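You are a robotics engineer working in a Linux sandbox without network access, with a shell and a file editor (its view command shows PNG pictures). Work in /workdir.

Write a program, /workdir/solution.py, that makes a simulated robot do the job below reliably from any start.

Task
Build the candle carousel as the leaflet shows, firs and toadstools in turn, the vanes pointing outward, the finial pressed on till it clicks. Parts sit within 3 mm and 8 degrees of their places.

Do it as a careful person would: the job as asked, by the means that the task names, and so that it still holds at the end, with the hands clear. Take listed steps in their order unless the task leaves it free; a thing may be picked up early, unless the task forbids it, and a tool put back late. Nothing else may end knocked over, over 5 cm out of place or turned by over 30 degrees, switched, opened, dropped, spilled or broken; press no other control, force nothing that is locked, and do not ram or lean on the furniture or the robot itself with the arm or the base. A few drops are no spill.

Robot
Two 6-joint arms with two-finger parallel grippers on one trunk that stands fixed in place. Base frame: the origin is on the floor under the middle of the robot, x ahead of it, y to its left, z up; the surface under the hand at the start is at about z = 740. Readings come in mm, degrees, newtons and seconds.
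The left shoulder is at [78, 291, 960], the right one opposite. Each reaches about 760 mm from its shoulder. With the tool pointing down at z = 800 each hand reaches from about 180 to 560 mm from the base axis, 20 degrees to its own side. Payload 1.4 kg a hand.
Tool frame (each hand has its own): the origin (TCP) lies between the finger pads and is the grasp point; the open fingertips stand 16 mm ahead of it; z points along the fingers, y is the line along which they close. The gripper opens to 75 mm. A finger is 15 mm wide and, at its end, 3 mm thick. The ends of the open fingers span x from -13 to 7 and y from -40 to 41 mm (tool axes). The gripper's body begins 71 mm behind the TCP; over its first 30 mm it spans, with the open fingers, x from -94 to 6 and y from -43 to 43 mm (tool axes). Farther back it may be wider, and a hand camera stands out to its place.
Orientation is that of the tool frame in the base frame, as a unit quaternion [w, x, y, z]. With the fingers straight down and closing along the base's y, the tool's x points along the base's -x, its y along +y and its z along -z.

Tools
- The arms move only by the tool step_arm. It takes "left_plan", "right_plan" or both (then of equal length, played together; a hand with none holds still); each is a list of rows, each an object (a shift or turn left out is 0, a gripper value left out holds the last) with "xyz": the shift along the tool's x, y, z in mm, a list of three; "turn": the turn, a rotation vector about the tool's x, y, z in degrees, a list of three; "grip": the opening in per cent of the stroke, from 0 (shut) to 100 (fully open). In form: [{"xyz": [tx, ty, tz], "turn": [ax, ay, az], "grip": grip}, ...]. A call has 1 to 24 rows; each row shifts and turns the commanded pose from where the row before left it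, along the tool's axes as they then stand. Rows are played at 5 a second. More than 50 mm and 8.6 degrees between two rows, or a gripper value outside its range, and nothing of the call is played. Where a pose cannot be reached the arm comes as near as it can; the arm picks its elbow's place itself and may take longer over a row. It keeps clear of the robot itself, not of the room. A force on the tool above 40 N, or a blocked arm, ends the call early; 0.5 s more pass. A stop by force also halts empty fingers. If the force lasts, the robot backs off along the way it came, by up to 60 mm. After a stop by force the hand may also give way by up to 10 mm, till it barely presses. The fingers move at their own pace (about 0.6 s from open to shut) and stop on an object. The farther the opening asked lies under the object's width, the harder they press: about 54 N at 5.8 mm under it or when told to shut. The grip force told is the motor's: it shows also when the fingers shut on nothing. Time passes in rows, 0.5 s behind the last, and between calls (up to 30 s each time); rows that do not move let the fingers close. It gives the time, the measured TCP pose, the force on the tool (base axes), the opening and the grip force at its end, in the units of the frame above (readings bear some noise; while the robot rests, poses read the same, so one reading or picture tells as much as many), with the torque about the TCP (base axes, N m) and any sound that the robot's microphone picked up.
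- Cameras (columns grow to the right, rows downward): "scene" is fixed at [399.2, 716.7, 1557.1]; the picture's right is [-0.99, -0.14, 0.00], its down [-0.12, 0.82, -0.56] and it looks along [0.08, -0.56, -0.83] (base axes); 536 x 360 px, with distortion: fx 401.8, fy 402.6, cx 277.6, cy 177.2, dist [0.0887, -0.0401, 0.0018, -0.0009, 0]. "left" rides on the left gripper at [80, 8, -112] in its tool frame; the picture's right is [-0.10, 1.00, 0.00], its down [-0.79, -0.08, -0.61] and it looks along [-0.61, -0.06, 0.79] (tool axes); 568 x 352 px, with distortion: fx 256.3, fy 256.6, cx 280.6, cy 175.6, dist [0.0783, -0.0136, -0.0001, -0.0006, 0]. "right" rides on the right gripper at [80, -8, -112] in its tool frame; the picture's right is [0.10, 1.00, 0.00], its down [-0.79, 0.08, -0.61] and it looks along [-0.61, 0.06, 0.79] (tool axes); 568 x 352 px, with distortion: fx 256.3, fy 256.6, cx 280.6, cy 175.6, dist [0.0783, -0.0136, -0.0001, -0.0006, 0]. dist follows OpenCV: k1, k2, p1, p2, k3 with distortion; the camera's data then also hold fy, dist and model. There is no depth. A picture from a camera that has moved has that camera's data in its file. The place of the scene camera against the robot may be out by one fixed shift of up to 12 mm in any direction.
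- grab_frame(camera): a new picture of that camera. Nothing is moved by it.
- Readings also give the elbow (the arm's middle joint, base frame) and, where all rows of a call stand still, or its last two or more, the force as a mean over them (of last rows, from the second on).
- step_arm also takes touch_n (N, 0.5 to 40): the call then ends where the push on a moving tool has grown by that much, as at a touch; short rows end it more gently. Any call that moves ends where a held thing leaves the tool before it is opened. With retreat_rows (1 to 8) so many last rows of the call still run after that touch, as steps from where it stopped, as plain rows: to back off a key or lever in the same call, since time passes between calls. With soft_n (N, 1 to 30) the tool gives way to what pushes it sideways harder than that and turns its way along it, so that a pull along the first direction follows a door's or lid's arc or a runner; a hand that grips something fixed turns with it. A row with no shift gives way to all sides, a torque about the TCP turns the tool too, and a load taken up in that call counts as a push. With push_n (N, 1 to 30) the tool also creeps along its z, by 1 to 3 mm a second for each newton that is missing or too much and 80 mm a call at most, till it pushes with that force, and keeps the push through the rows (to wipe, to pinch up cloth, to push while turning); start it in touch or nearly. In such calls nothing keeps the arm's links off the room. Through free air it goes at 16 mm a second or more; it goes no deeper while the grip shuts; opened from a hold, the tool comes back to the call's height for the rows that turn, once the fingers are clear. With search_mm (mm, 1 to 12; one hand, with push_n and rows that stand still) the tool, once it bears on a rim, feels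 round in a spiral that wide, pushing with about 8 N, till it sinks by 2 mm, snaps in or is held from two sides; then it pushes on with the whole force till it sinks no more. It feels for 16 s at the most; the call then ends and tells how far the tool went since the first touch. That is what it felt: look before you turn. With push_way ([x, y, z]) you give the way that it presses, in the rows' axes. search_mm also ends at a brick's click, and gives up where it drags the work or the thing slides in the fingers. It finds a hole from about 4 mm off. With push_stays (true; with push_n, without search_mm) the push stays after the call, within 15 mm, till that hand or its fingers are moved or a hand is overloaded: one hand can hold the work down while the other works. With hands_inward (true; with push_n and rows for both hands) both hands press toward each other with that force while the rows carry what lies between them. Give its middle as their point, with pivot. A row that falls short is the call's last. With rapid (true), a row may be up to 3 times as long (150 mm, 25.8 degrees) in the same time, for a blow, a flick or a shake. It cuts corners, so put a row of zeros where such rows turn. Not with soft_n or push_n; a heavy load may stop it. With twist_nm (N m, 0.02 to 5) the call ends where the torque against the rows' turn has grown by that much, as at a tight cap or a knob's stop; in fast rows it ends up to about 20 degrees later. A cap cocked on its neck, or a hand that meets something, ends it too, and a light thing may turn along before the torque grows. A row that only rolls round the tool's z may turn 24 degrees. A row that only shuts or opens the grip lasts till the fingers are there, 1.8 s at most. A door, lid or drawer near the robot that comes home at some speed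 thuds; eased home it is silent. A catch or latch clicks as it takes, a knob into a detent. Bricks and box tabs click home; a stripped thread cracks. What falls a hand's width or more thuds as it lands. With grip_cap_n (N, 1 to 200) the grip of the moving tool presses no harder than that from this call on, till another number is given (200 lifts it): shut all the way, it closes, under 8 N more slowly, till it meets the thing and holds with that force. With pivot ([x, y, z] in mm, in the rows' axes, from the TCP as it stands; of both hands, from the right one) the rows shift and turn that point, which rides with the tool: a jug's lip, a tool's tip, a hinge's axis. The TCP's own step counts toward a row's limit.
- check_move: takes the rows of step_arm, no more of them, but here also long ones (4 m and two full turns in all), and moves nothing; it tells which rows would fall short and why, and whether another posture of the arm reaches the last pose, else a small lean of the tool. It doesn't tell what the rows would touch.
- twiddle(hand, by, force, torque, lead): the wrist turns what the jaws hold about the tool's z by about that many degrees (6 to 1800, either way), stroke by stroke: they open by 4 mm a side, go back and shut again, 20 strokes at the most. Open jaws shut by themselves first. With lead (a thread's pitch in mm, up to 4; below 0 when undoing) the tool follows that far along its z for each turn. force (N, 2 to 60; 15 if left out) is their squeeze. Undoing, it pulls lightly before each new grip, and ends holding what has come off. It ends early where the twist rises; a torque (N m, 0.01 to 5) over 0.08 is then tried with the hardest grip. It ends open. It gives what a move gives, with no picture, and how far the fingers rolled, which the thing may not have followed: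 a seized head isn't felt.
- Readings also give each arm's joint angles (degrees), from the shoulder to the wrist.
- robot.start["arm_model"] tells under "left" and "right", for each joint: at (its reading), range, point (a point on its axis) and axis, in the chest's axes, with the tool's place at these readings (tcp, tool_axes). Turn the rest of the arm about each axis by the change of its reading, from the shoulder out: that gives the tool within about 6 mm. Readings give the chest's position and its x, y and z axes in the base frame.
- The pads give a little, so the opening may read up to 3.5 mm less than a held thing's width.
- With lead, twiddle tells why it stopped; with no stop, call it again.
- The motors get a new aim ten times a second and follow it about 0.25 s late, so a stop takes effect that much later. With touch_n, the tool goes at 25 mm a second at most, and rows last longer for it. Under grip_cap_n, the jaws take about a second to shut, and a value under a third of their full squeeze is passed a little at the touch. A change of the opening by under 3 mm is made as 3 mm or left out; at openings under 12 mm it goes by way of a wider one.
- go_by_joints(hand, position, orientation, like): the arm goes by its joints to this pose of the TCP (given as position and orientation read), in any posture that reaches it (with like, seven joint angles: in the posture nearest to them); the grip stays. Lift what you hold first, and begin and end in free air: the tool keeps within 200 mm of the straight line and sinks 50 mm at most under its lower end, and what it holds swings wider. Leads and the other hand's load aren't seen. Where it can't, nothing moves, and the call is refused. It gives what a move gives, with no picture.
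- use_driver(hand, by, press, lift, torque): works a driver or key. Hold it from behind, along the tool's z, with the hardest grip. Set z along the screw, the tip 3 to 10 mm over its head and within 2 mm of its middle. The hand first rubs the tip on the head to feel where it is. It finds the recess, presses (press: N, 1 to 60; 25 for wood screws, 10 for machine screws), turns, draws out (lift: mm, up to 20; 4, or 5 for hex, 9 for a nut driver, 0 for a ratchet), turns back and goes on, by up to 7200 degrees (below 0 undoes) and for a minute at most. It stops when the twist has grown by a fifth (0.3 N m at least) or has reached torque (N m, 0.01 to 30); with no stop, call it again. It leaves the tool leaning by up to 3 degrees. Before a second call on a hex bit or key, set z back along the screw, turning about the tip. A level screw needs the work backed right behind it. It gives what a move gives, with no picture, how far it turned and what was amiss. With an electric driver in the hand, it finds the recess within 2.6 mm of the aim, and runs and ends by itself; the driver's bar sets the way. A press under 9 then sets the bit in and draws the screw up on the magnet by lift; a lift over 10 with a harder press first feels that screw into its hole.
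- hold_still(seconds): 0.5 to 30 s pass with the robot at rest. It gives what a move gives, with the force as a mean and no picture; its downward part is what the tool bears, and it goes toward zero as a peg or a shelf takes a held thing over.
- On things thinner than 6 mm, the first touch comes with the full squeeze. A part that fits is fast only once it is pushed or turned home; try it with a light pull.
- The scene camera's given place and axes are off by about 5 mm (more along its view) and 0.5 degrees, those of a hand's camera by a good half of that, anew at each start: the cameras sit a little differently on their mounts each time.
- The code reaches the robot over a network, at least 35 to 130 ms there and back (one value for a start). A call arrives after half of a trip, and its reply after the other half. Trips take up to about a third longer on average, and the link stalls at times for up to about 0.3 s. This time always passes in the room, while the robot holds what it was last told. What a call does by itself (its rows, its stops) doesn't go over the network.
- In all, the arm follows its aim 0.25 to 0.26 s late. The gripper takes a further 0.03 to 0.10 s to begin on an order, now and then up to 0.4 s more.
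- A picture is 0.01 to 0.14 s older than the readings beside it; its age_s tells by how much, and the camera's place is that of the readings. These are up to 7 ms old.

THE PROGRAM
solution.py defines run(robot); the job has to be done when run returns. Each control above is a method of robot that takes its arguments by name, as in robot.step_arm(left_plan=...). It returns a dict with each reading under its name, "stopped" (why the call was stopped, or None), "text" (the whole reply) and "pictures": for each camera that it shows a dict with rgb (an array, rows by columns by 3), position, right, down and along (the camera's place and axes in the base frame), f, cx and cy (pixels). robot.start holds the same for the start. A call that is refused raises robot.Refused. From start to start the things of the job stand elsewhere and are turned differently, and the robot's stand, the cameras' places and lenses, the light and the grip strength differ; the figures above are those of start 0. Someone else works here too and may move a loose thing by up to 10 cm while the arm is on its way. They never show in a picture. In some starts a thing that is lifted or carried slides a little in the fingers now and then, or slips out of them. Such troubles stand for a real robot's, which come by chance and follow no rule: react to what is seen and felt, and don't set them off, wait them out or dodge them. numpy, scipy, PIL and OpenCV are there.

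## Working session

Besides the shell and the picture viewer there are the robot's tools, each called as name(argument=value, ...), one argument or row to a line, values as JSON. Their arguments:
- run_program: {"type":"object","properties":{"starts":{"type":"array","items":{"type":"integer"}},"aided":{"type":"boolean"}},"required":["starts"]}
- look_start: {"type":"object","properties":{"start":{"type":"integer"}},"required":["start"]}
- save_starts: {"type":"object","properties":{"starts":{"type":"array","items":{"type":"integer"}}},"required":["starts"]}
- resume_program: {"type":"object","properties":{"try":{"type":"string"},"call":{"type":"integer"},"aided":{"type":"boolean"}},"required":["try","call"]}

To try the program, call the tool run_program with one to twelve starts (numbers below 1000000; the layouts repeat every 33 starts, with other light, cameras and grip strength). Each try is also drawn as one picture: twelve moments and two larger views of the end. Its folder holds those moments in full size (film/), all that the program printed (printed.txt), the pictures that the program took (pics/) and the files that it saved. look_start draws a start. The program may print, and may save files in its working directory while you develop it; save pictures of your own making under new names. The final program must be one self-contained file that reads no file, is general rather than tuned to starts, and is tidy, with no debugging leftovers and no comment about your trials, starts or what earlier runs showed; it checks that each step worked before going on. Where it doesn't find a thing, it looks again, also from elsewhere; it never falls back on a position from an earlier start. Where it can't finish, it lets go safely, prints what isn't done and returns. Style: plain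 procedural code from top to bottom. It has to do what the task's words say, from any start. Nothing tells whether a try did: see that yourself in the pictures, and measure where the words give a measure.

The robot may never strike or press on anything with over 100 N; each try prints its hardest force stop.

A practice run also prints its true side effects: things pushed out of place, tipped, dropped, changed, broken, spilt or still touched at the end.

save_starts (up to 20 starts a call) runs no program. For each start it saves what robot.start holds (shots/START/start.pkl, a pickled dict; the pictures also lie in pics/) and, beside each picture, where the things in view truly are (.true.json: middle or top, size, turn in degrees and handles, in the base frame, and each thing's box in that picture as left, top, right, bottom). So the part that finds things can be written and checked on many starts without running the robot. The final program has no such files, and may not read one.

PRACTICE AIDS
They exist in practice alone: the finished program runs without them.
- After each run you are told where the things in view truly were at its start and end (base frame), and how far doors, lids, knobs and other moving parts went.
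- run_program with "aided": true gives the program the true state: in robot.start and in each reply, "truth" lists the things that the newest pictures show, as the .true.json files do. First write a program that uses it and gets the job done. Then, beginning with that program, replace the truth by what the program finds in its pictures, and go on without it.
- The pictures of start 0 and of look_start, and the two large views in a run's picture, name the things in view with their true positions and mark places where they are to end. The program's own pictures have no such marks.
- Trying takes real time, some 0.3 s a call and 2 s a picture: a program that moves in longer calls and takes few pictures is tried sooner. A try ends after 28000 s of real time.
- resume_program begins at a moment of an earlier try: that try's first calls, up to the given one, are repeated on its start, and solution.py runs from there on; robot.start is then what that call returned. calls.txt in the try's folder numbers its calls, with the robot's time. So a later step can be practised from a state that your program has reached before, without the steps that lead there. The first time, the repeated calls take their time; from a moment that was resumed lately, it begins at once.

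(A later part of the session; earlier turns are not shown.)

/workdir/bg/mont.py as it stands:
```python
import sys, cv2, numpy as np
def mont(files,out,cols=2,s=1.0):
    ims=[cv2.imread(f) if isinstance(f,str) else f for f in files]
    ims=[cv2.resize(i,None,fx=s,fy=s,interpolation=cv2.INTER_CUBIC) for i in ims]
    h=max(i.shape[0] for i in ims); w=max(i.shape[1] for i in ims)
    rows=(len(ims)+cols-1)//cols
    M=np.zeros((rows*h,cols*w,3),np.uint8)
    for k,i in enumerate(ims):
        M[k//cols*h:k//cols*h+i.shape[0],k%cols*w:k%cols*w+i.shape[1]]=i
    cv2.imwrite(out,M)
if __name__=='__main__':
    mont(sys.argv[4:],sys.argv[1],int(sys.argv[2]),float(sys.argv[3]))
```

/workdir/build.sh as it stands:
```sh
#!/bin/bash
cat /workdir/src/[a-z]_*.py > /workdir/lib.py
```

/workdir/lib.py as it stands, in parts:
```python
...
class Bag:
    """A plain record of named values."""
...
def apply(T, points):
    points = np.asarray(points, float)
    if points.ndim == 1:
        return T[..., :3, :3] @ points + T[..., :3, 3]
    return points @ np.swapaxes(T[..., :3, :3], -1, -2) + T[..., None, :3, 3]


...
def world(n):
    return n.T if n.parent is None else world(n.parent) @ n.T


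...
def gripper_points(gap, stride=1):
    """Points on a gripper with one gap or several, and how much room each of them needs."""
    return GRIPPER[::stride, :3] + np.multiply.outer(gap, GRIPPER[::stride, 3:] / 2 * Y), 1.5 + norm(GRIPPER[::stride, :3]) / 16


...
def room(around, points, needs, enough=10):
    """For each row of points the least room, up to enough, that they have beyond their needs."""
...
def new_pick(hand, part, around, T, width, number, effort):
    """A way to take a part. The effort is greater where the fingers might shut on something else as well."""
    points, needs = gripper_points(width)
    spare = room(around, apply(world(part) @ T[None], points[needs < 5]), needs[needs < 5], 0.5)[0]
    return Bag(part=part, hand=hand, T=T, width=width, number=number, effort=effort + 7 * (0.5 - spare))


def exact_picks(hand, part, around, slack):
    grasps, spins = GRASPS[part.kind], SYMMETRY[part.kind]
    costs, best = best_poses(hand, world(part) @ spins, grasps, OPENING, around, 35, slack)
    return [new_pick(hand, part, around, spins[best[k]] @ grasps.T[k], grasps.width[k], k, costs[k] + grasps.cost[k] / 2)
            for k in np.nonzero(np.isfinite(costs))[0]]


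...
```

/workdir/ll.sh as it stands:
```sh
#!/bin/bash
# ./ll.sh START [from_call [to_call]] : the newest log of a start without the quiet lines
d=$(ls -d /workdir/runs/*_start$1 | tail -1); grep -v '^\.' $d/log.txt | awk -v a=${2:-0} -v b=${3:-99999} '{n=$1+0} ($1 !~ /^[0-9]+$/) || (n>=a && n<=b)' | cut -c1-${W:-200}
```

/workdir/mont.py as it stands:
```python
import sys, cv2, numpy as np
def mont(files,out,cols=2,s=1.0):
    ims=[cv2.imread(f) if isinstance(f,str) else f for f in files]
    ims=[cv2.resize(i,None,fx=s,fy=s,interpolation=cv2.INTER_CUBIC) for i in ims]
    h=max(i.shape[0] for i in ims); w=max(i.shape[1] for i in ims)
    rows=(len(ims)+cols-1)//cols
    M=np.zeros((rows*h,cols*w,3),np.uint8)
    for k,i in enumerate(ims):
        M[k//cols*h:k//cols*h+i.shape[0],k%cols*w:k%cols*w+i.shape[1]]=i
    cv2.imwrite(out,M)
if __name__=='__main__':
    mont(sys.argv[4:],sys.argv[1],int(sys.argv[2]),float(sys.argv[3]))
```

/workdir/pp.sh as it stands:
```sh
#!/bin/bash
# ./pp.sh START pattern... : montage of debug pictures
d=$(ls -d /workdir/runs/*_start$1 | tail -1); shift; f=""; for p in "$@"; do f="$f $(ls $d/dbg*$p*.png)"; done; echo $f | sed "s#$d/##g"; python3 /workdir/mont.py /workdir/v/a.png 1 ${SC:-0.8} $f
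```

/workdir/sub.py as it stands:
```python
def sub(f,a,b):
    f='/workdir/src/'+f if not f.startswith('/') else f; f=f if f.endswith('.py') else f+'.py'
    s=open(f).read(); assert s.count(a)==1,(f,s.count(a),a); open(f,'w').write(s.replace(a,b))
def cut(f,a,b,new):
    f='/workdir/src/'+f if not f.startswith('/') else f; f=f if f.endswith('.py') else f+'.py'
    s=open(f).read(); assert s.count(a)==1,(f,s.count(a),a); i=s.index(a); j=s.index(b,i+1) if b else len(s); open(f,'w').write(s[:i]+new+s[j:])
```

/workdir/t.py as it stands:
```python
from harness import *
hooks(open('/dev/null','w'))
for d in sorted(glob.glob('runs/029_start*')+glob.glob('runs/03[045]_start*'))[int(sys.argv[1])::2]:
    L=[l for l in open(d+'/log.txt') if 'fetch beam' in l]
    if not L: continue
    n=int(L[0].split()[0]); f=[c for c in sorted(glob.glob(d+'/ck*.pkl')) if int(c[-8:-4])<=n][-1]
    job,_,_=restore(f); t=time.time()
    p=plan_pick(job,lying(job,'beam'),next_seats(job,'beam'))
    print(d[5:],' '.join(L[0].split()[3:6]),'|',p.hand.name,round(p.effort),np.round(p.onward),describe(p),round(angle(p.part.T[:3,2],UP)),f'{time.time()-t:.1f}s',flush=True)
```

```bash
cd /workdir && export OMP_NUM_THREADS=1 OPENBLAS_NUM_THREADS=1 && cat > e.py <<'E'
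from sub import *
cut('h_plan',"    points, needs = gripper_points(width)\n    spare = room(around, apply(world(part) @ T[None]","def exact_picks","""    nearest = around[0].tree.query(apply(world(part) @ T, gripper_points(width)[0]), distance_upper_bound=3)[0].min()
    return Bag(part=part, hand=hand, T=T, width=width, number=number, effort=effort + 7 * max(0, 3 - nearest))


""")
E
python3 e.py; ./build.sh; (timeout 500 python3 t.py 0 > o1.txt &  timeout 500 python3 t.py 1 > o2.txt; wait); sort o1.txt o2.txt | awk '$8>12'; W=140 ./ll.sh 215 262 356 | cut -c1-170
```

```text
029_start134 left 22 30.0 | left 32 49.0 at[-24.84   3.75  15.37] w20.6216226834707 tilt18 32 1.5s
029_start140 left 9 35.0 | left 10 38.0 at[-45.   0.  15.] w18 tilt0 0 3.6s
029_start148 left 5 31.0 | left 5 35.0 at[-46.82   0.    14.84] w18 tilt10 0 1.6s
029_start161 left 7 31.0 | left 7 37.0 at[45. -0. 15.] w18 tilt0 0 2.9s
029_start163 left 7 39.0 | left 7 41.0 at[25.  0. 15.] w18 tilt0 0 3.5s
030_start177 left 8 32.0 | left 13 34.0 at[46.82  0.   14.84] w18 tilt10 0 3.2s
030_start181 left 5 32.0 | left 5 36.0 at[46.82 -0.   14.84] w18 tilt10 0 2.3s
030_start194 left 7 31.0 | left 9 35.0 at[-46.82   0.    14.84] w18 tilt10 0 3.6s
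034_start199 left 9 32.0 | left 9 40.0 at[-25.   0.  15.] w18 tilt0 0 2.5s
034_start202 left 8 32.0 | left 12 35.0 at[-46.82   0.    14.84] w18 tilt10 0 2.7s
034_start203 left 9 41.0 | left 9 42.0 at[-25.   0.  15.] w18 tilt0 0 1.8s
034_start204 left 9 31.0 | left 14 34.0 at[-46.82   0.    14.84] w18 tilt10 0 3.4s
035_start212 left 11 15.0 | left 11 15.0 at[45.  0. 15.] w18 tilt0 0 0.6s
035_start215 left 16 17.0 | left 14 17.0 at[-46.82   0.    14.84] w18 tilt10 0 0.7s
035_start216 left 11 33.0 | left 10 39.0 at[-25.   0.  15.] w18 tilt0 0 2.9s
 262 -- 322s cpu67 361MB 4 seated
 263 hold fir [(0.58)] 87 22.8 0 [0. -0. -0.1 0.2 -0. 0.1]
 263 deliver fir left 13.4 None None
 270 hold fir [(0.64), (0.13)] 98 22.8 0 [0.4 0.1 -0.7 0.3 -0.1 0.1]
 270 hold fir [(0.6), (0.17)] 98 22.8 0 [0.4 0.1 -0.5 -0.1 -0. -0.1]
 273 hold fir [(0.64), (0.14)] 112 22.8 0 [-0.1 0. 0.1 0. -0.1 0. ]
 273 find_held [(0.47), (0.24)] 0.53 1 [0.1 0. -0.2 0. -0.3 -0. ]
 276 hold fir [(0.66), (0.22)] 109 22.8 0 [-0.2 -0.1 0.3 0.1 -0. 0. ]
 276 find_held [(0.51), (0.21), (0.4), (0.19)] 0.58 0 [-0.4 -0.1 0.6 0.2 -0.1 0.1]
 279 hold fir [(0.64), (0.19)] 110 22.8 0 [0.1 0. -0.1 0.1 0.1 0. ]
 279 find_held [(0.49), (0.21), (0.23), (0.31)] 0.55 0 [0.2 -0. -0.2 0.2 0.1 0.1]
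 282 hold fir [(0.67), (0.18)] 118 22.8 0 [0. 0. -0.1 0. -0.1 0. ]
 282 find_held [(0.5), (0.41)] 0.57 0 [0. 0. -0.2 0. -0.1 0. ]
 286 hold fir [(0.65), (0.17)] 117 22.8 0 [-0. -0. 0. 0.1 -0.2 0. ]
 286 find_held [(0.49), (0.42)] 0.56 0 [0. 0. -0.2 0.1 -0.4 0. ]
 289 hold fir [(0.66), (0.16)] 117 22.8 0 [-0.1 -0. 0.2 0. 0.1 0. ]
 289 find_held [(0.49), (0.25), (0.42)] 0.55 0 [-0.1 0. 0.2 -0.1 0.1 -0. ]
 292 hold fir [(0.67), (0.11)] 118 22.8 0 [0. -0. 0.1 0.1 0.2 0. ]
 292 find_held [(0.47), (0.39), (0.22)] 0.53 0 [0.1 -0. -0. 0.3 0.1 0.1]
 292 line_up [-2.1 -2.2 4.3] [-0.1 1.6 1.7] [-0.2 -1. 1.8] [-0.6 0.9 2.9] [-2.5 -0.1 3.4] [-3.1 0.5 3.2] [-3.2 1. 3.4]
 295 hold fir [(0.65), (0.07)] 115 22.8 0 [0.1 -0. -0.1 0.1 -0.1 0. ]
 295 find_held [(0.45), (0.31)] 0.51 0 [0.2 -0. -0.5 0.2 -0.4 0.1]
 295 entry [-3.3 0.7 5.9] [-0.8 -2.4 7.5]
 298 hold fir [(0.65), (0.06)] 114 22.8 0 [-0. 0. 0.1 0. 0.3 0. ]
 298 find_held [(0.46), (0.4), (0.27)] 0.51 0 [-0. -0. 0.1 0.1 0.5 0. ]
 298 entry [-2.9 0.2 5.8] [-0.7 0.8 5.5]
 305 hold fir [(0.64), (0.1)] 110 22.8 0 [-0. 0. 0.1 0. -0.1 0. ]
 305 find_held [(0.46), (0.38), (0.25), (0.26)] 0.51 0 [0. 0. 0.1 0.1 -0.1 0. ]
 308 hold fir [(0.61), (0.03)] 108 22.8 0 [-0.1 0. 0.1 -0.1 0.3 -0. ]
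 312 hold fir [(0.62), (0.08)] 112 22.8 0 [0.1 0.1 -0.1 -0.2 0.1 -0.1]
 312 find_held [(0.45), (0.29), (0.4)] 0.5 1 [0.2 0.2 -0.2 -0.4 0.3 -0.2]
 315 hold fir [(0.63), (0.13)] 113 22.8 1 [-0.2 -0.1 0.3 0.1 -0.1 0. ]
 315 find_held [(0.47), (0.24), (0.38), (0.25)] 0.53 0 [-0.5 -0.2 0.8 0.4 0.1 0.1]
 315 line_up [-2.9 -4.3 5.6] [0.5 0.7 -3.6] [0.1 3.2 3.9] [0.3 -0.1 0.9]
 318 hold fir [(0.62), (0.02)] 104 22.8 0 [-0.1 -0. 0.1 -0. -0. -0. ]
 318 entry [0.6 -0.1 -2.9] [-0.3 -0.3 1.3]
 322 hold fir [(0.61), (0.04)] 104 22.8 0 [0. 0. -0.1 0.1 -0.1 0. ]
 322 pushed 3 [0.7 -0.1 5. 1.3 -0.9 -27.9] [-3.8 3.3 2.4] False [-49. 64. -36. 55. 23. 90.]
 325 hold fir [(0.62), (0.02)] 104 22.8 0 [0. 0. -0. 0.1 0. 0. ]
 325 pushed 6 [0.5 -0. 5. 1.2 -0.7 -28. ] [0.9 -2.9 3.9] False [-49. 64. -36. 55. 23. 90.]
 328 hold fir [(0.59), (0.02)] 104 22.8 0 [0.1 -0. -0.1 0.2 -0.1 0.1]
 328 pushed 9 [0.6 -0. 5. 1.2 -0.7 -29.2] [-3.1 2.7 3.8] False [-49. 64. -36. 55. 23. 90.]
 330 SETBACK the fir does not go home
 330 -- 403s cpu77 361MB 4 seated
 340 review 4 toa 0.75/151 toa 0.78/110 fir 0.73/176 tur 0.72/783
 340 -- 414s cpu79 361MB 4 seated
 341 hold fir [(0.42)] 102 22.8 0 [-0.8 -0.1 0.8 -2.1 -5.4 -1.2]
 341 find_held [(0.4), (0.34), (0.28), (0.37)] 0.44 0 [-1.2 -0.2 1.3 -2.7 -6.1 -1.5]
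 346 hold fir [(0.37), (0.33)] 198 22.8 0 [-1. -0.3 1.3 -0.1 2.6 -0. ]
 346 find_held [(0.34), (0.25), (0.23)] 0.34 0 [-0.9 -0.3 1.1 -0.1 2.4 -0.1]
 346 find_held [(0.34), (0.16), (0.19), (0.18)] 0.35 0 [-0.2 0.1 0.1 -0.3 0.7 -0.2]
 346 hold fir [(0.34), (0.32)] 189 22.8 0 [0. -0.1 0.2 -0. -0.5 -0.1]
 346 find_held [(0.34), (0.17), (0.17)] 0.35 0 [-0.1 -0. 0.1 0.1 0.1 0.1]
 347 lay fir 0 [-172.8 161.3 19.8] 81 2.0
 353 SETBACK it is not to be seen how the fir sits in the hand
 353 -- 431s cpu81 361MB 4 seated
```

```bash
cd /workdir && SC=0.9 ./pp.sh 215 0270_over 0346_study
```

```text
dbg0270_over.png dbg0346_study.png
```

View /workdir/v/a.png

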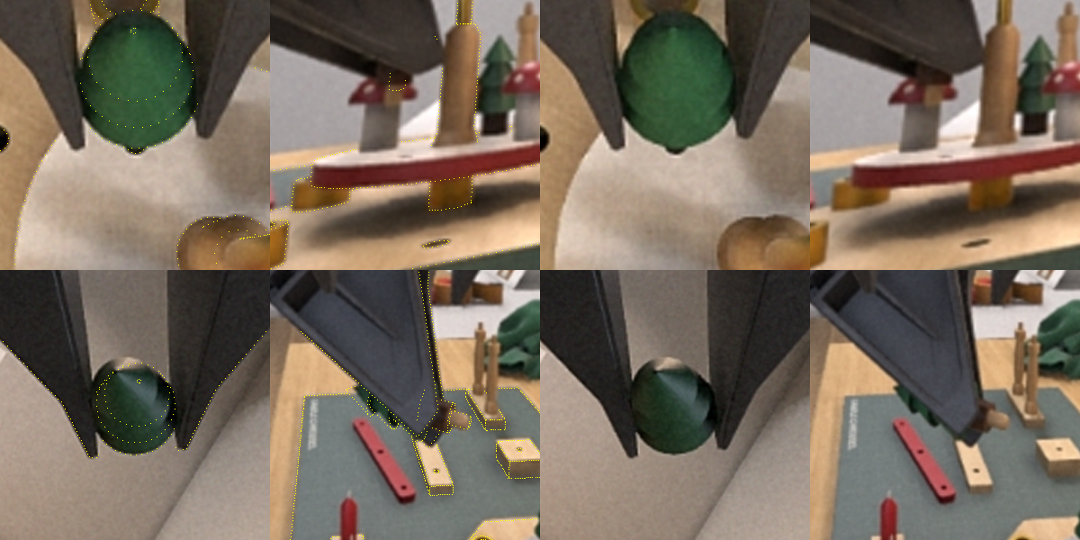

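run_program(
  starts=[217,218,219,220,221,222,224],
  aided=true,
)

```text
start 217: the program ran to its end; ended at 2193 s after 1144 calls; force stops 0; side effects: none; picture: runs/036_start217/film.png
truly, at the start (base frame, mm): spindle turntable middle [535.0, 323.0, 824.0], turned -140.0 degrees; fir figure middle [417.0, 555.0, 767.0], turned 133.0 degrees; toadstool figure middle [331.0, 434.0, 769.0], turned 43.0 degrees; fir figure middle [408.0, 386.0, 776.0], turned 12.0 degrees; toadstool figure middle [244.0, 312.0, 769.0], turned -49.0 degrees; turned pillar middle [474.0, 469.0, 810.0], turned -90.0 degrees; turned pillar middle [474.0, 413.0, 810.0], turned -90.0 degrees; top beam middle [289.0, 381.0, 753.0], turned -90.0 degrees; small candle middle [274.0, 191.0, 780.0], turned -90.0 degrees; small candle middle [274.0, 141.0, 780.0], turned -90.0 degrees; small candle middle [274.0, 91.0, 780.0], turned -90.0 degrees; small candle middle [274.0, 41.0, 780.0], turned -90.0 degrees; fan hub middle [250.0, -20.0, 773.0], turned 8.0 degrees; fan vane middle [374.0, -84.0, 764.0], turned -90.0 degrees; fan vane middle [440.0, -84.0, 764.0], turned -90.0 degrees; fan vane middle [570.0, -55.0, 754.0], turned 14.0 degrees
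truly, at the end (base frame, mm): spindle turntable middle [437.0, 116.0, 832.0], turned 174.0 degrees; fir figure middle [463.0, 136.0, 811.0], turned 81.0 degrees; toadstool figure middle [417.0, 141.0, 803.0], turned -63.0 degrees; fir figure middle [412.0, 95.0, 811.0], turned 9.0 degrees; toadstool figure middle [458.0, 90.0, 804.0], turned -77.0 degrees; turned pillar middle [438.0, 48.0, 814.0], turned -90.0 degrees; turned pillar middle [438.0, 184.0, 814.0], turned -160.0 degrees; top beam middle [438.0, 116.0, 866.0], turned 90.0 degrees; small candle middle [384.0, 62.0, 798.0], turned -110.0 degrees; small candle middle [384.0, 170.0, 798.0], turned -100.0 degrees; small candle middle [491.0, 62.0, 798.0], turned -59.0 degrees; small candle middle [491.0, 169.0, 798.0], turned -56.0 degrees; fan hub middle [437.0, 116.0, 911.0], turned 30.0 degrees; fan vane middle [382.0, 85.0, 911.0], turned -150.0 degrees; fan vane middle [383.0, 148.0, 911.0], turned 150.0 degrees; fan vane middle [436.0, 53.0, 912.0], turned -90.0 degrees
Setback: the right camera cannot see the place of the pillar
Setback: the right hand did not get to its goal
Setback: the vane is not in the right hand
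The carousel is built.

start 218: the program ran to its end; ended at 2143 s after 1137 calls; force stops 0; side effects: none; picture: runs/036_start218/film.png
truly, at the start (base frame, mm): spindle turntable middle [642.0, 225.0, 806.0], turned 96.0 degrees; fir figure middle [440.0, 463.0, 776.0], turned 60.0 degrees; toadstool figure middle [476.0, 361.0, 769.0], turned -48.0 degrees; fir figure middle [377.0, 361.0, 760.0], turned -84.0 degrees; toadstool figure middle [284.0, 85.0, 769.0], turned 178.0 degrees; turned pillar middle [524.0, 419.0, 810.0], turned -90.0 degrees; turned pillar middle [524.0, 363.0, 810.0], turned -90.0 degrees; top beam middle [301.0, 284.0, 753.0], turned 105.0 degrees; small candle middle [324.0, 141.0, 780.0], turned -90.0 degrees; small candle middle [324.0, 91.0, 780.0], turned -90.0 degrees; small candle middle [324.0, 41.0, 780.0], turned -90.0 degrees; small candle middle [324.0, -9.0, 780.0], turned -90.0 degrees; fan hub middle [308.0, -126.0, 773.0], turned 43.0 degrees; fan vane middle [421.0, -100.0, 760.0], turned -101.0 degrees; fan vane middle [490.0, -134.0, 764.0], turned -90.0 degrees; fan vane middle [556.0, -134.0, 764.0], turned -90.0 degrees
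truly, at the end (base frame, mm): spindle turntable middle [487.0, 66.0, 832.0], turned 82.0 degrees; fir figure middle [461.0, 46.0, 811.0], turned 53.0 degrees; toadstool figure middle [467.0, 92.0, 803.0], turned -77.0 degrees; fir figure middle [513.0, 86.0, 811.0], turned -55.0 degrees; toadstool figure middle [507.0, 40.0, 804.0], turned -163.0 degrees; turned pillar middle [488.0, 134.0, 814.0], turned -120.0 degrees; turned pillar middle [488.0, -2.0, 814.0], turned -100.0 degrees; top beam middle [488.0, 65.0, 866.0], turned -90.0 degrees; small candle middle [434.0, 12.0, 798.0], turned -109.0 degrees; small candle middle [542.0, 13.0, 798.0], turned -60.0 degrees; small candle middle [541.0, 120.0, 798.0], turned -69.0 degrees; small candle middle [434.0, 120.0, 798.0], turned -91.0 degrees; fan hub middle [486.0, 66.0, 911.0], turned 80.0 degrees; fan vane middle [475.0, 4.0, 911.0], turned -100.0 degrees; fan vane middle [427.0, 45.0, 911.0], turned -160.0 degrees; fan vane middle [535.0, 26.0, 912.0], turned -40.0 degrees
The carousel is built.

start 219: the program ran to its end; ended at 2541 s after 1363 calls; force stops 0; side effects: none; picture: runs/036_start219/film.png
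truly, at the start (base frame, mm): spindle turntable middle [574.0, 166.0, 824.0], turned -90.0 degrees; fir figure middle [450.0, 331.0, 776.0], turned 5.0 degrees; toadstool figure middle [443.0, 262.0, 769.0], turned -93.0 degrees; fir figure middle [430.0, 214.0, 776.0], turned -144.0 degrees; toadstool figure middle [325.0, -11.0, 769.0], turned 11.0 degrees; turned pillar middle [574.0, 319.0, 810.0], turned -90.0 degrees; turned pillar middle [574.0, 263.0, 810.0], turned -90.0 degrees; top beam middle [363.0, 332.0, 753.0], turned -73.0 degrees; small candle middle [374.0, 41.0, 780.0], turned -90.0 degrees; small candle middle [374.0, -9.0, 780.0], turned -90.0 degrees; small candle middle [374.0, -59.0, 780.0], turned -90.0 degrees; small candle middle [374.0, -109.0, 780.0], turned -90.0 degrees; fan hub middle [398.0, -239.0, 773.0], turned 179.0 degrees; fan vane middle [474.0, -234.0, 764.0], turned -90.0 degrees; fan vane middle [540.0, -234.0, 764.0], turned -90.0 degrees; fan vane middle [672.0, -233.0, 754.0], turned 19.0 degrees
truly, at the end (base frame, mm): spindle turntable middle [538.0, -34.0, 832.0], turned 164.0 degrees; fir figure middle [509.0, -49.0, 811.0], turned -49.0 degrees; toadstool figure middle [554.0, -63.0, 804.0], turned 107.0 degrees; fir figure middle [567.0, -18.0, 811.0], turned 97.0 degrees; toadstool figure middle [522.0, -5.0, 803.0], turned -101.0 degrees; turned pillar middle [537.0, 34.0, 814.0], turned -120.0 degrees; turned pillar middle [538.0, -102.0, 814.0], turned -89.0 degrees; top beam middle [537.0, -34.0, 866.0], turned -90.0 degrees; small candle middle [591.0, 20.0, 798.0], turned -111.0 degrees; small candle middle [484.0, -88.0, 798.0], turned -89.0 degrees; small candle middle [592.0, -87.0, 798.0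], turned -109.0 degrees; small candle middle [484.0, 20.0, 798.0], turned -80.0 degrees; fan hub middle [537.0, -34.0, 911.0], turned -164.0 degrees; fan vane middle [477.0, -51.0, 911.0], turned -164.0 degrees; fan vane middle [522.0, -95.0, 911.0], turned -104.0 degrees; fan vane middle [598.0, -17.0, 912.0], turned 16.0 degrees
Setback: the fingers did not close well on the vane
The carousel is built.

start 220: the program ran to its end; ended at 2455 s after 1244 calls; force stops 0; side effects: none; picture: runs/036_start220/film.png
truly, at the start (base frame, mm): spindle turntable middle [544.0, 322.0, 824.0], turned -70.0 degrees; fir figure middle [504.0, 525.0, 767.0], turned 27.0 degrees; toadstool figure middle [280.0, 403.0, 769.0], turned -87.0 degrees; fir figure middle [262.0, 359.0, 776.0], turned 1.0 degrees; toadstool figure middle [535.0, 416.0, 769.0], turned 170.0 degrees; turned pillar middle [474.0, 469.0, 810.0], turned -90.0 degrees; turned pillar middle [474.0, 413.0, 810.0], turned -90.0 degrees; top beam middle [279.0, 489.0, 753.0], turned -177.0 degrees; small candle middle [274.0, 191.0, 780.0], turned -90.0 degrees; small candle middle [274.0, 141.0, 780.0], turned -90.0 degrees; small candle middle [274.0, 91.0, 780.0], turned -90.0 degrees; small candle middle [274.0, 41.0, 780.0], turned -90.0 degrees; fan hub middle [292.0, -53.0, 773.0], turned 44.0 degrees; fan vane middle [374.0, -84.0, 764.0], turned -90.0 degrees; fan vane middle [447.0, -51.0, 760.0], turned -7.0 degrees; fan vane middle [558.0, -68.0, 750.0], turned 13.0 degrees
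truly, at the end (base frame, mm): spindle turntable middle [437.0, 116.0, 832.0], turned -104.0 degrees; fir figure middle [409.0, 99.0, 811.0], turned 164.0 degrees; toadstool figure middle [420.0, 144.0, 803.0], turned 161.0 degrees; fir figure middle [465.0, 133.0, 811.0], turned -24.0 degrees; turned pillar middle [438.0, 48.0, 814.0], turned -109.0 degrees; turned pillar middle [438.0, 184.0, 814.0], turned -120.0 degrees; top beam middle [438.0, 116.0, 866.0], turned -90.0 degrees; small candle middle [384.0, 170.0, 798.0], turned -100.0 degrees; small candle middle [384.0, 62.0, 798.0], turned -120.0 degrees; small candle middle [491.0, 62.0, 798.0], turned -71.0 degrees; small candle middle [491.0, 170.0, 798.0], turned -59.0 degrees; fan hub middle [437.0, 116.0, 911.0], turned 42.0 degrees; fan vane middle [390.0, 74.0, 911.0], turned -138.0 degrees; fan vane middle [449.0, 54.0, 911.0], turned -78.0 degrees; fan vane middle [424.0, 178.0, 911.0], turned 102.0 degrees; fan vane middle [484.0, 158.0, 912.0], turned 42.0 degrees
Setback: the vane is not where it was
The carousel is built.

start 221: the program ran to its end; ended at 2554 s after 1277 calls; force stops 0; side effects: none; picture: runs/036_start221/film.png
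truly, at the start (base frame, mm): spindle turntable middle [641.0, 264.0, 824.0], turned -11.0 degrees; fir figure middle [436.0, 404.0, 776.0], turned 119.0 degrees; toadstool figure middle [437.0, 277.0, 769.0], turned -140.0 degrees; fir figure middle [527.0, 304.0, 776.0], turned -82.0 degrees; toadstool figure middle [340.0, 320.0, 769.0], turned -46.0 degrees; turned pillar middle [574.0, 419.0, 810.0], turned -90.0 degrees; turned pillar middle [574.0, 363.0, 810.0], turned -90.0 degrees; top beam middle [389.0, 331.0, 753.0], turned -90.0 degrees; small candle middle [374.0, 141.0, 780.0], turned -90.0 degrees; small candle middle [374.0, 91.0, 780.0], turned -90.0 degrees; small candle middle [374.0, 41.0, 780.0], turned -90.0 degrees; small candle middle [374.0, -9.0, 780.0], turned -90.0 degrees; fan hub middle [372.0, -143.0, 773.0], turned 8.0 degrees; fan vane middle [474.0, -134.0, 764.0], turned -90.0 degrees; fan vane middle [540.0, -134.0, 764.0], turned -90.0 degrees; fan vane middle [665.0, -82.0, 754.0], turned -17.0 degrees
truly, at the end (base frame, mm): spindle turntable middle [537.0, 66.0, 832.0], turned 1.0 degrees; fir figure middle [560.0, 90.0, 811.0], turned 48.0 degrees; toadstool figure middle [513.0, 89.0, 803.0], turned -142.0 degrees; fir figure middle [515.0, 42.0, 811.0], turned -64.0 degrees; toadstool figure middle [561.0, 43.0, 804.0], turned -32.0 degrees; turned pillar middle [538.0, -2.0, 814.0], turned -119.0 degrees; turned pillar middle [538.0, 134.0, 814.0], turned -120.0 degrees; top beam middle [538.0, 66.0, 866.0], turned -90.0 degrees; small candle middle [484.0, 120.0, 798.0], turned -90.0 degrees; small candle middle [592.0, 120.0, 798.0], turned -90.0 degrees; small candle middle [484.0, 13.0, 798.0], turned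 -101.0 degrees; fan hub middle [537.0, 67.0, 911.0], turned 106.0 degrees; fan vane middle [553.0, 6.0, 912.0], turned -74.0 degrees; fan vane middle [598.0, 51.0, 912.0], turned -15.0 degrees; fan vane middle [520.0, 127.0, 911.0], turned 106.0 degrees; fan vane middle [476.0, 83.0, 911.0], turned 166.0 degrees
Setback: the left hand does not get round the vane
The carousel is built.

start 222: the program ran to its end; ended at 2693 s after 1406 calls; force stops 0; side effects: none; picture: runs/036_start222/film.png
truly, at the start (base frame, mm): spindle turntable middle [679.0, 267.0, 824.0], turned 2.0 degrees; fir figure middle [482.0, 409.0, 776.0], turned 90.0 degrees; toadstool figure middle [568.0, 292.0, 769.0], turned 70.0 degrees; fir figure middle [403.0, 420.0, 776.0], turned -164.0 degrees; toadstool figure middle [388.0, 284.0, 769.0], turned -9.0 degrees; turned pillar middle [624.0, 419.0, 810.0], turned -90.0 degrees; turned pillar middle [624.0, 363.0, 810.0], turned -90.0 degrees; top beam middle [444.0, 356.0, 753.0], turned -92.0 degrees; small candle middle [424.0, 141.0, 780.0], turned -90.0 degrees; small candle middle [424.0, 91.0, 780.0], turned -90.0 degrees; small candle middle [424.0, 41.0, 780.0], turned -90.0 degrees; small candle middle [424.0, -9.0, 780.0], turned -90.0 degrees; fan hub middle [384.0, -115.0, 773.0], turned -80.0 degrees; fan vane middle [524.0, -134.0, 764.0], turned -90.0 degrees; fan vane middle [601.0, -85.0, 757.0], turned 114.0 degrees; fan vane middle [691.0, -132.0, 750.0], turned 4.0 degrees
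truly, at the end (base frame, mm): spindle turntable middle [588.0, 66.0, 832.0], turned 26.0 degrees; fir figure middle [556.0, 77.0, 811.0], turned 73.0 degrees; toadstool figure middle [598.0, 97.0, 804.0], turned 42.0 degrees; fir figure middle [619.0, 55.0, 811.0], turned -66.0 degrees; toadstool figure middle [577.0, 35.0, 803.0], turned 20.0 degrees; turned pillar middle [588.0, 134.0, 814.0], turned -120.0 degrees; turned pillar middle [587.0, -2.0, 814.0], turned -90.0 degrees; top beam middle [588.0, 66.0, 866.0], turned -90.0 degrees; small candle middle [534.0, 120.0, 798.0], turned -100.0 degrees; small candle middle [534.0, 12.0, 798.0], turned -90.0 degrees; small candle middle [642.0, 119.0, 798.0], turned -130.0 degrees; small candle middle [641.0, 12.0, 798.0], turned -59.0 degrees; fan hub middle [587.0, 66.0, 911.0], turned 68.0 degrees; fan vane middle [649.0, 75.0, 912.0], turned 8.0 degrees; fan vane middle [525.0, 57.0, 911.0], turned -172.0 degrees; fan vane middle [548.0, 115.0, 911.0], turned 128.0 degrees
Setback: the right camera cannot see the place of the fir
Setback: the left camera cannot see the place of the beam
Setback: the left camera cannot see the place of the beam
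Setback: the left camera cannot see the place of the beam
Setback: the right hand cannot reach its goal
Setback: the right hand cannot reach its goal
The carousel is built.

start 224: the program ran to its end; ended at 2626 s after 1347 calls; force stops 0; side effects: none; picture: runs/036_start224/film.png
truly, at the start (base frame, mm): spindle turntable middle [636.0, 387.0, 811.0], turned -79.0 degrees; fir figure middle [485.0, 496.0, 776.0], turned 107.0 degrees; toadstool figure middle [417.0, 461.0, 769.0], turned 16.0 degrees; fir figure middle [411.0, 380.0, 776.0], turned 67.0 degrees; toadstool figure middle [341.0, 392.0, 769.0], turned 173.0 degrees; turned pillar middle [574.0, 469.0, 810.0], turned -90.0 degrees; turned pillar middle [574.0, 413.0, 810.0], turned -90.0 degrees; top beam middle [366.0, 340.0, 753.0], turned -1.0 degrees; small candle middle [374.0, 191.0, 780.0], turned -90.0 degrees; small candle middle [374.0, 141.0, 780.0], turned -90.0 degrees; small candle middle [374.0, 91.0, 780.0], turned -90.0 degrees; small candle middle [374.0, 41.0, 780.0], turned -90.0 degrees; fan hub middle [384.0, -74.0, 773.0], turned -90.0 degrees; fan vane middle [474.0, -84.0, 764.0], turned -90.0 degrees; fan vane middle [531.0, -39.0, 759.0], turned 85.0 degrees; fan vane middle [606.0, -84.0, 764.0], turned -90.0 degrees
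truly, at the end (base frame, mm): spindle turntable middle [537.0, 116.0, 832.0], turned -111.0 degrees; fir figure middle [524.0, 146.0, 811.0], turned 56.0 degrees; toadstool figure middle [507.0, 103.0, 803.0], turned 29.0 degrees; fir figure middle [550.0, 86.0, 811.0], turned 167.0 degrees; toadstool figure middle [567.0, 129.0, 803.0], turned -36.0 degrees; turned pillar middle [538.0, 48.0, 814.0], turned -119.0 degrees; turned pillar middle [537.0, 184.0, 814.0], turned -110.0 degrees; top beam middle [537.0, 116.0, 866.0], turned 90.0 degrees; small candle middle [591.0, 170.0, 798.0], turned -91.0 degrees; small candle middle [484.0, 169.0, 798.0], turned -79.0 degrees; small candle middle [484.0, 62.0, 798.0], turned -101.0 degrees; small candle middle [592.0, 62.0, 798.0], turned -60.0 degrees; fan hub middle [537.0, 116.0, 911.0], turned 0.0 degrees; fan vane middle [568.0, 61.0, 911.0], turned -60.0 degrees; fan vane middle [505.0, 170.0, 911.0], turned 120.0 degrees; fan vane middle [568.0, 170.0, 911.0], turned 60.0 degrees
Setback: the right camera cannot see the place of the toadstool
Setback: the right camera cannot see the place of the toadstool
Setback: the right camera cannot see the place of the finial
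The carousel is built.
```

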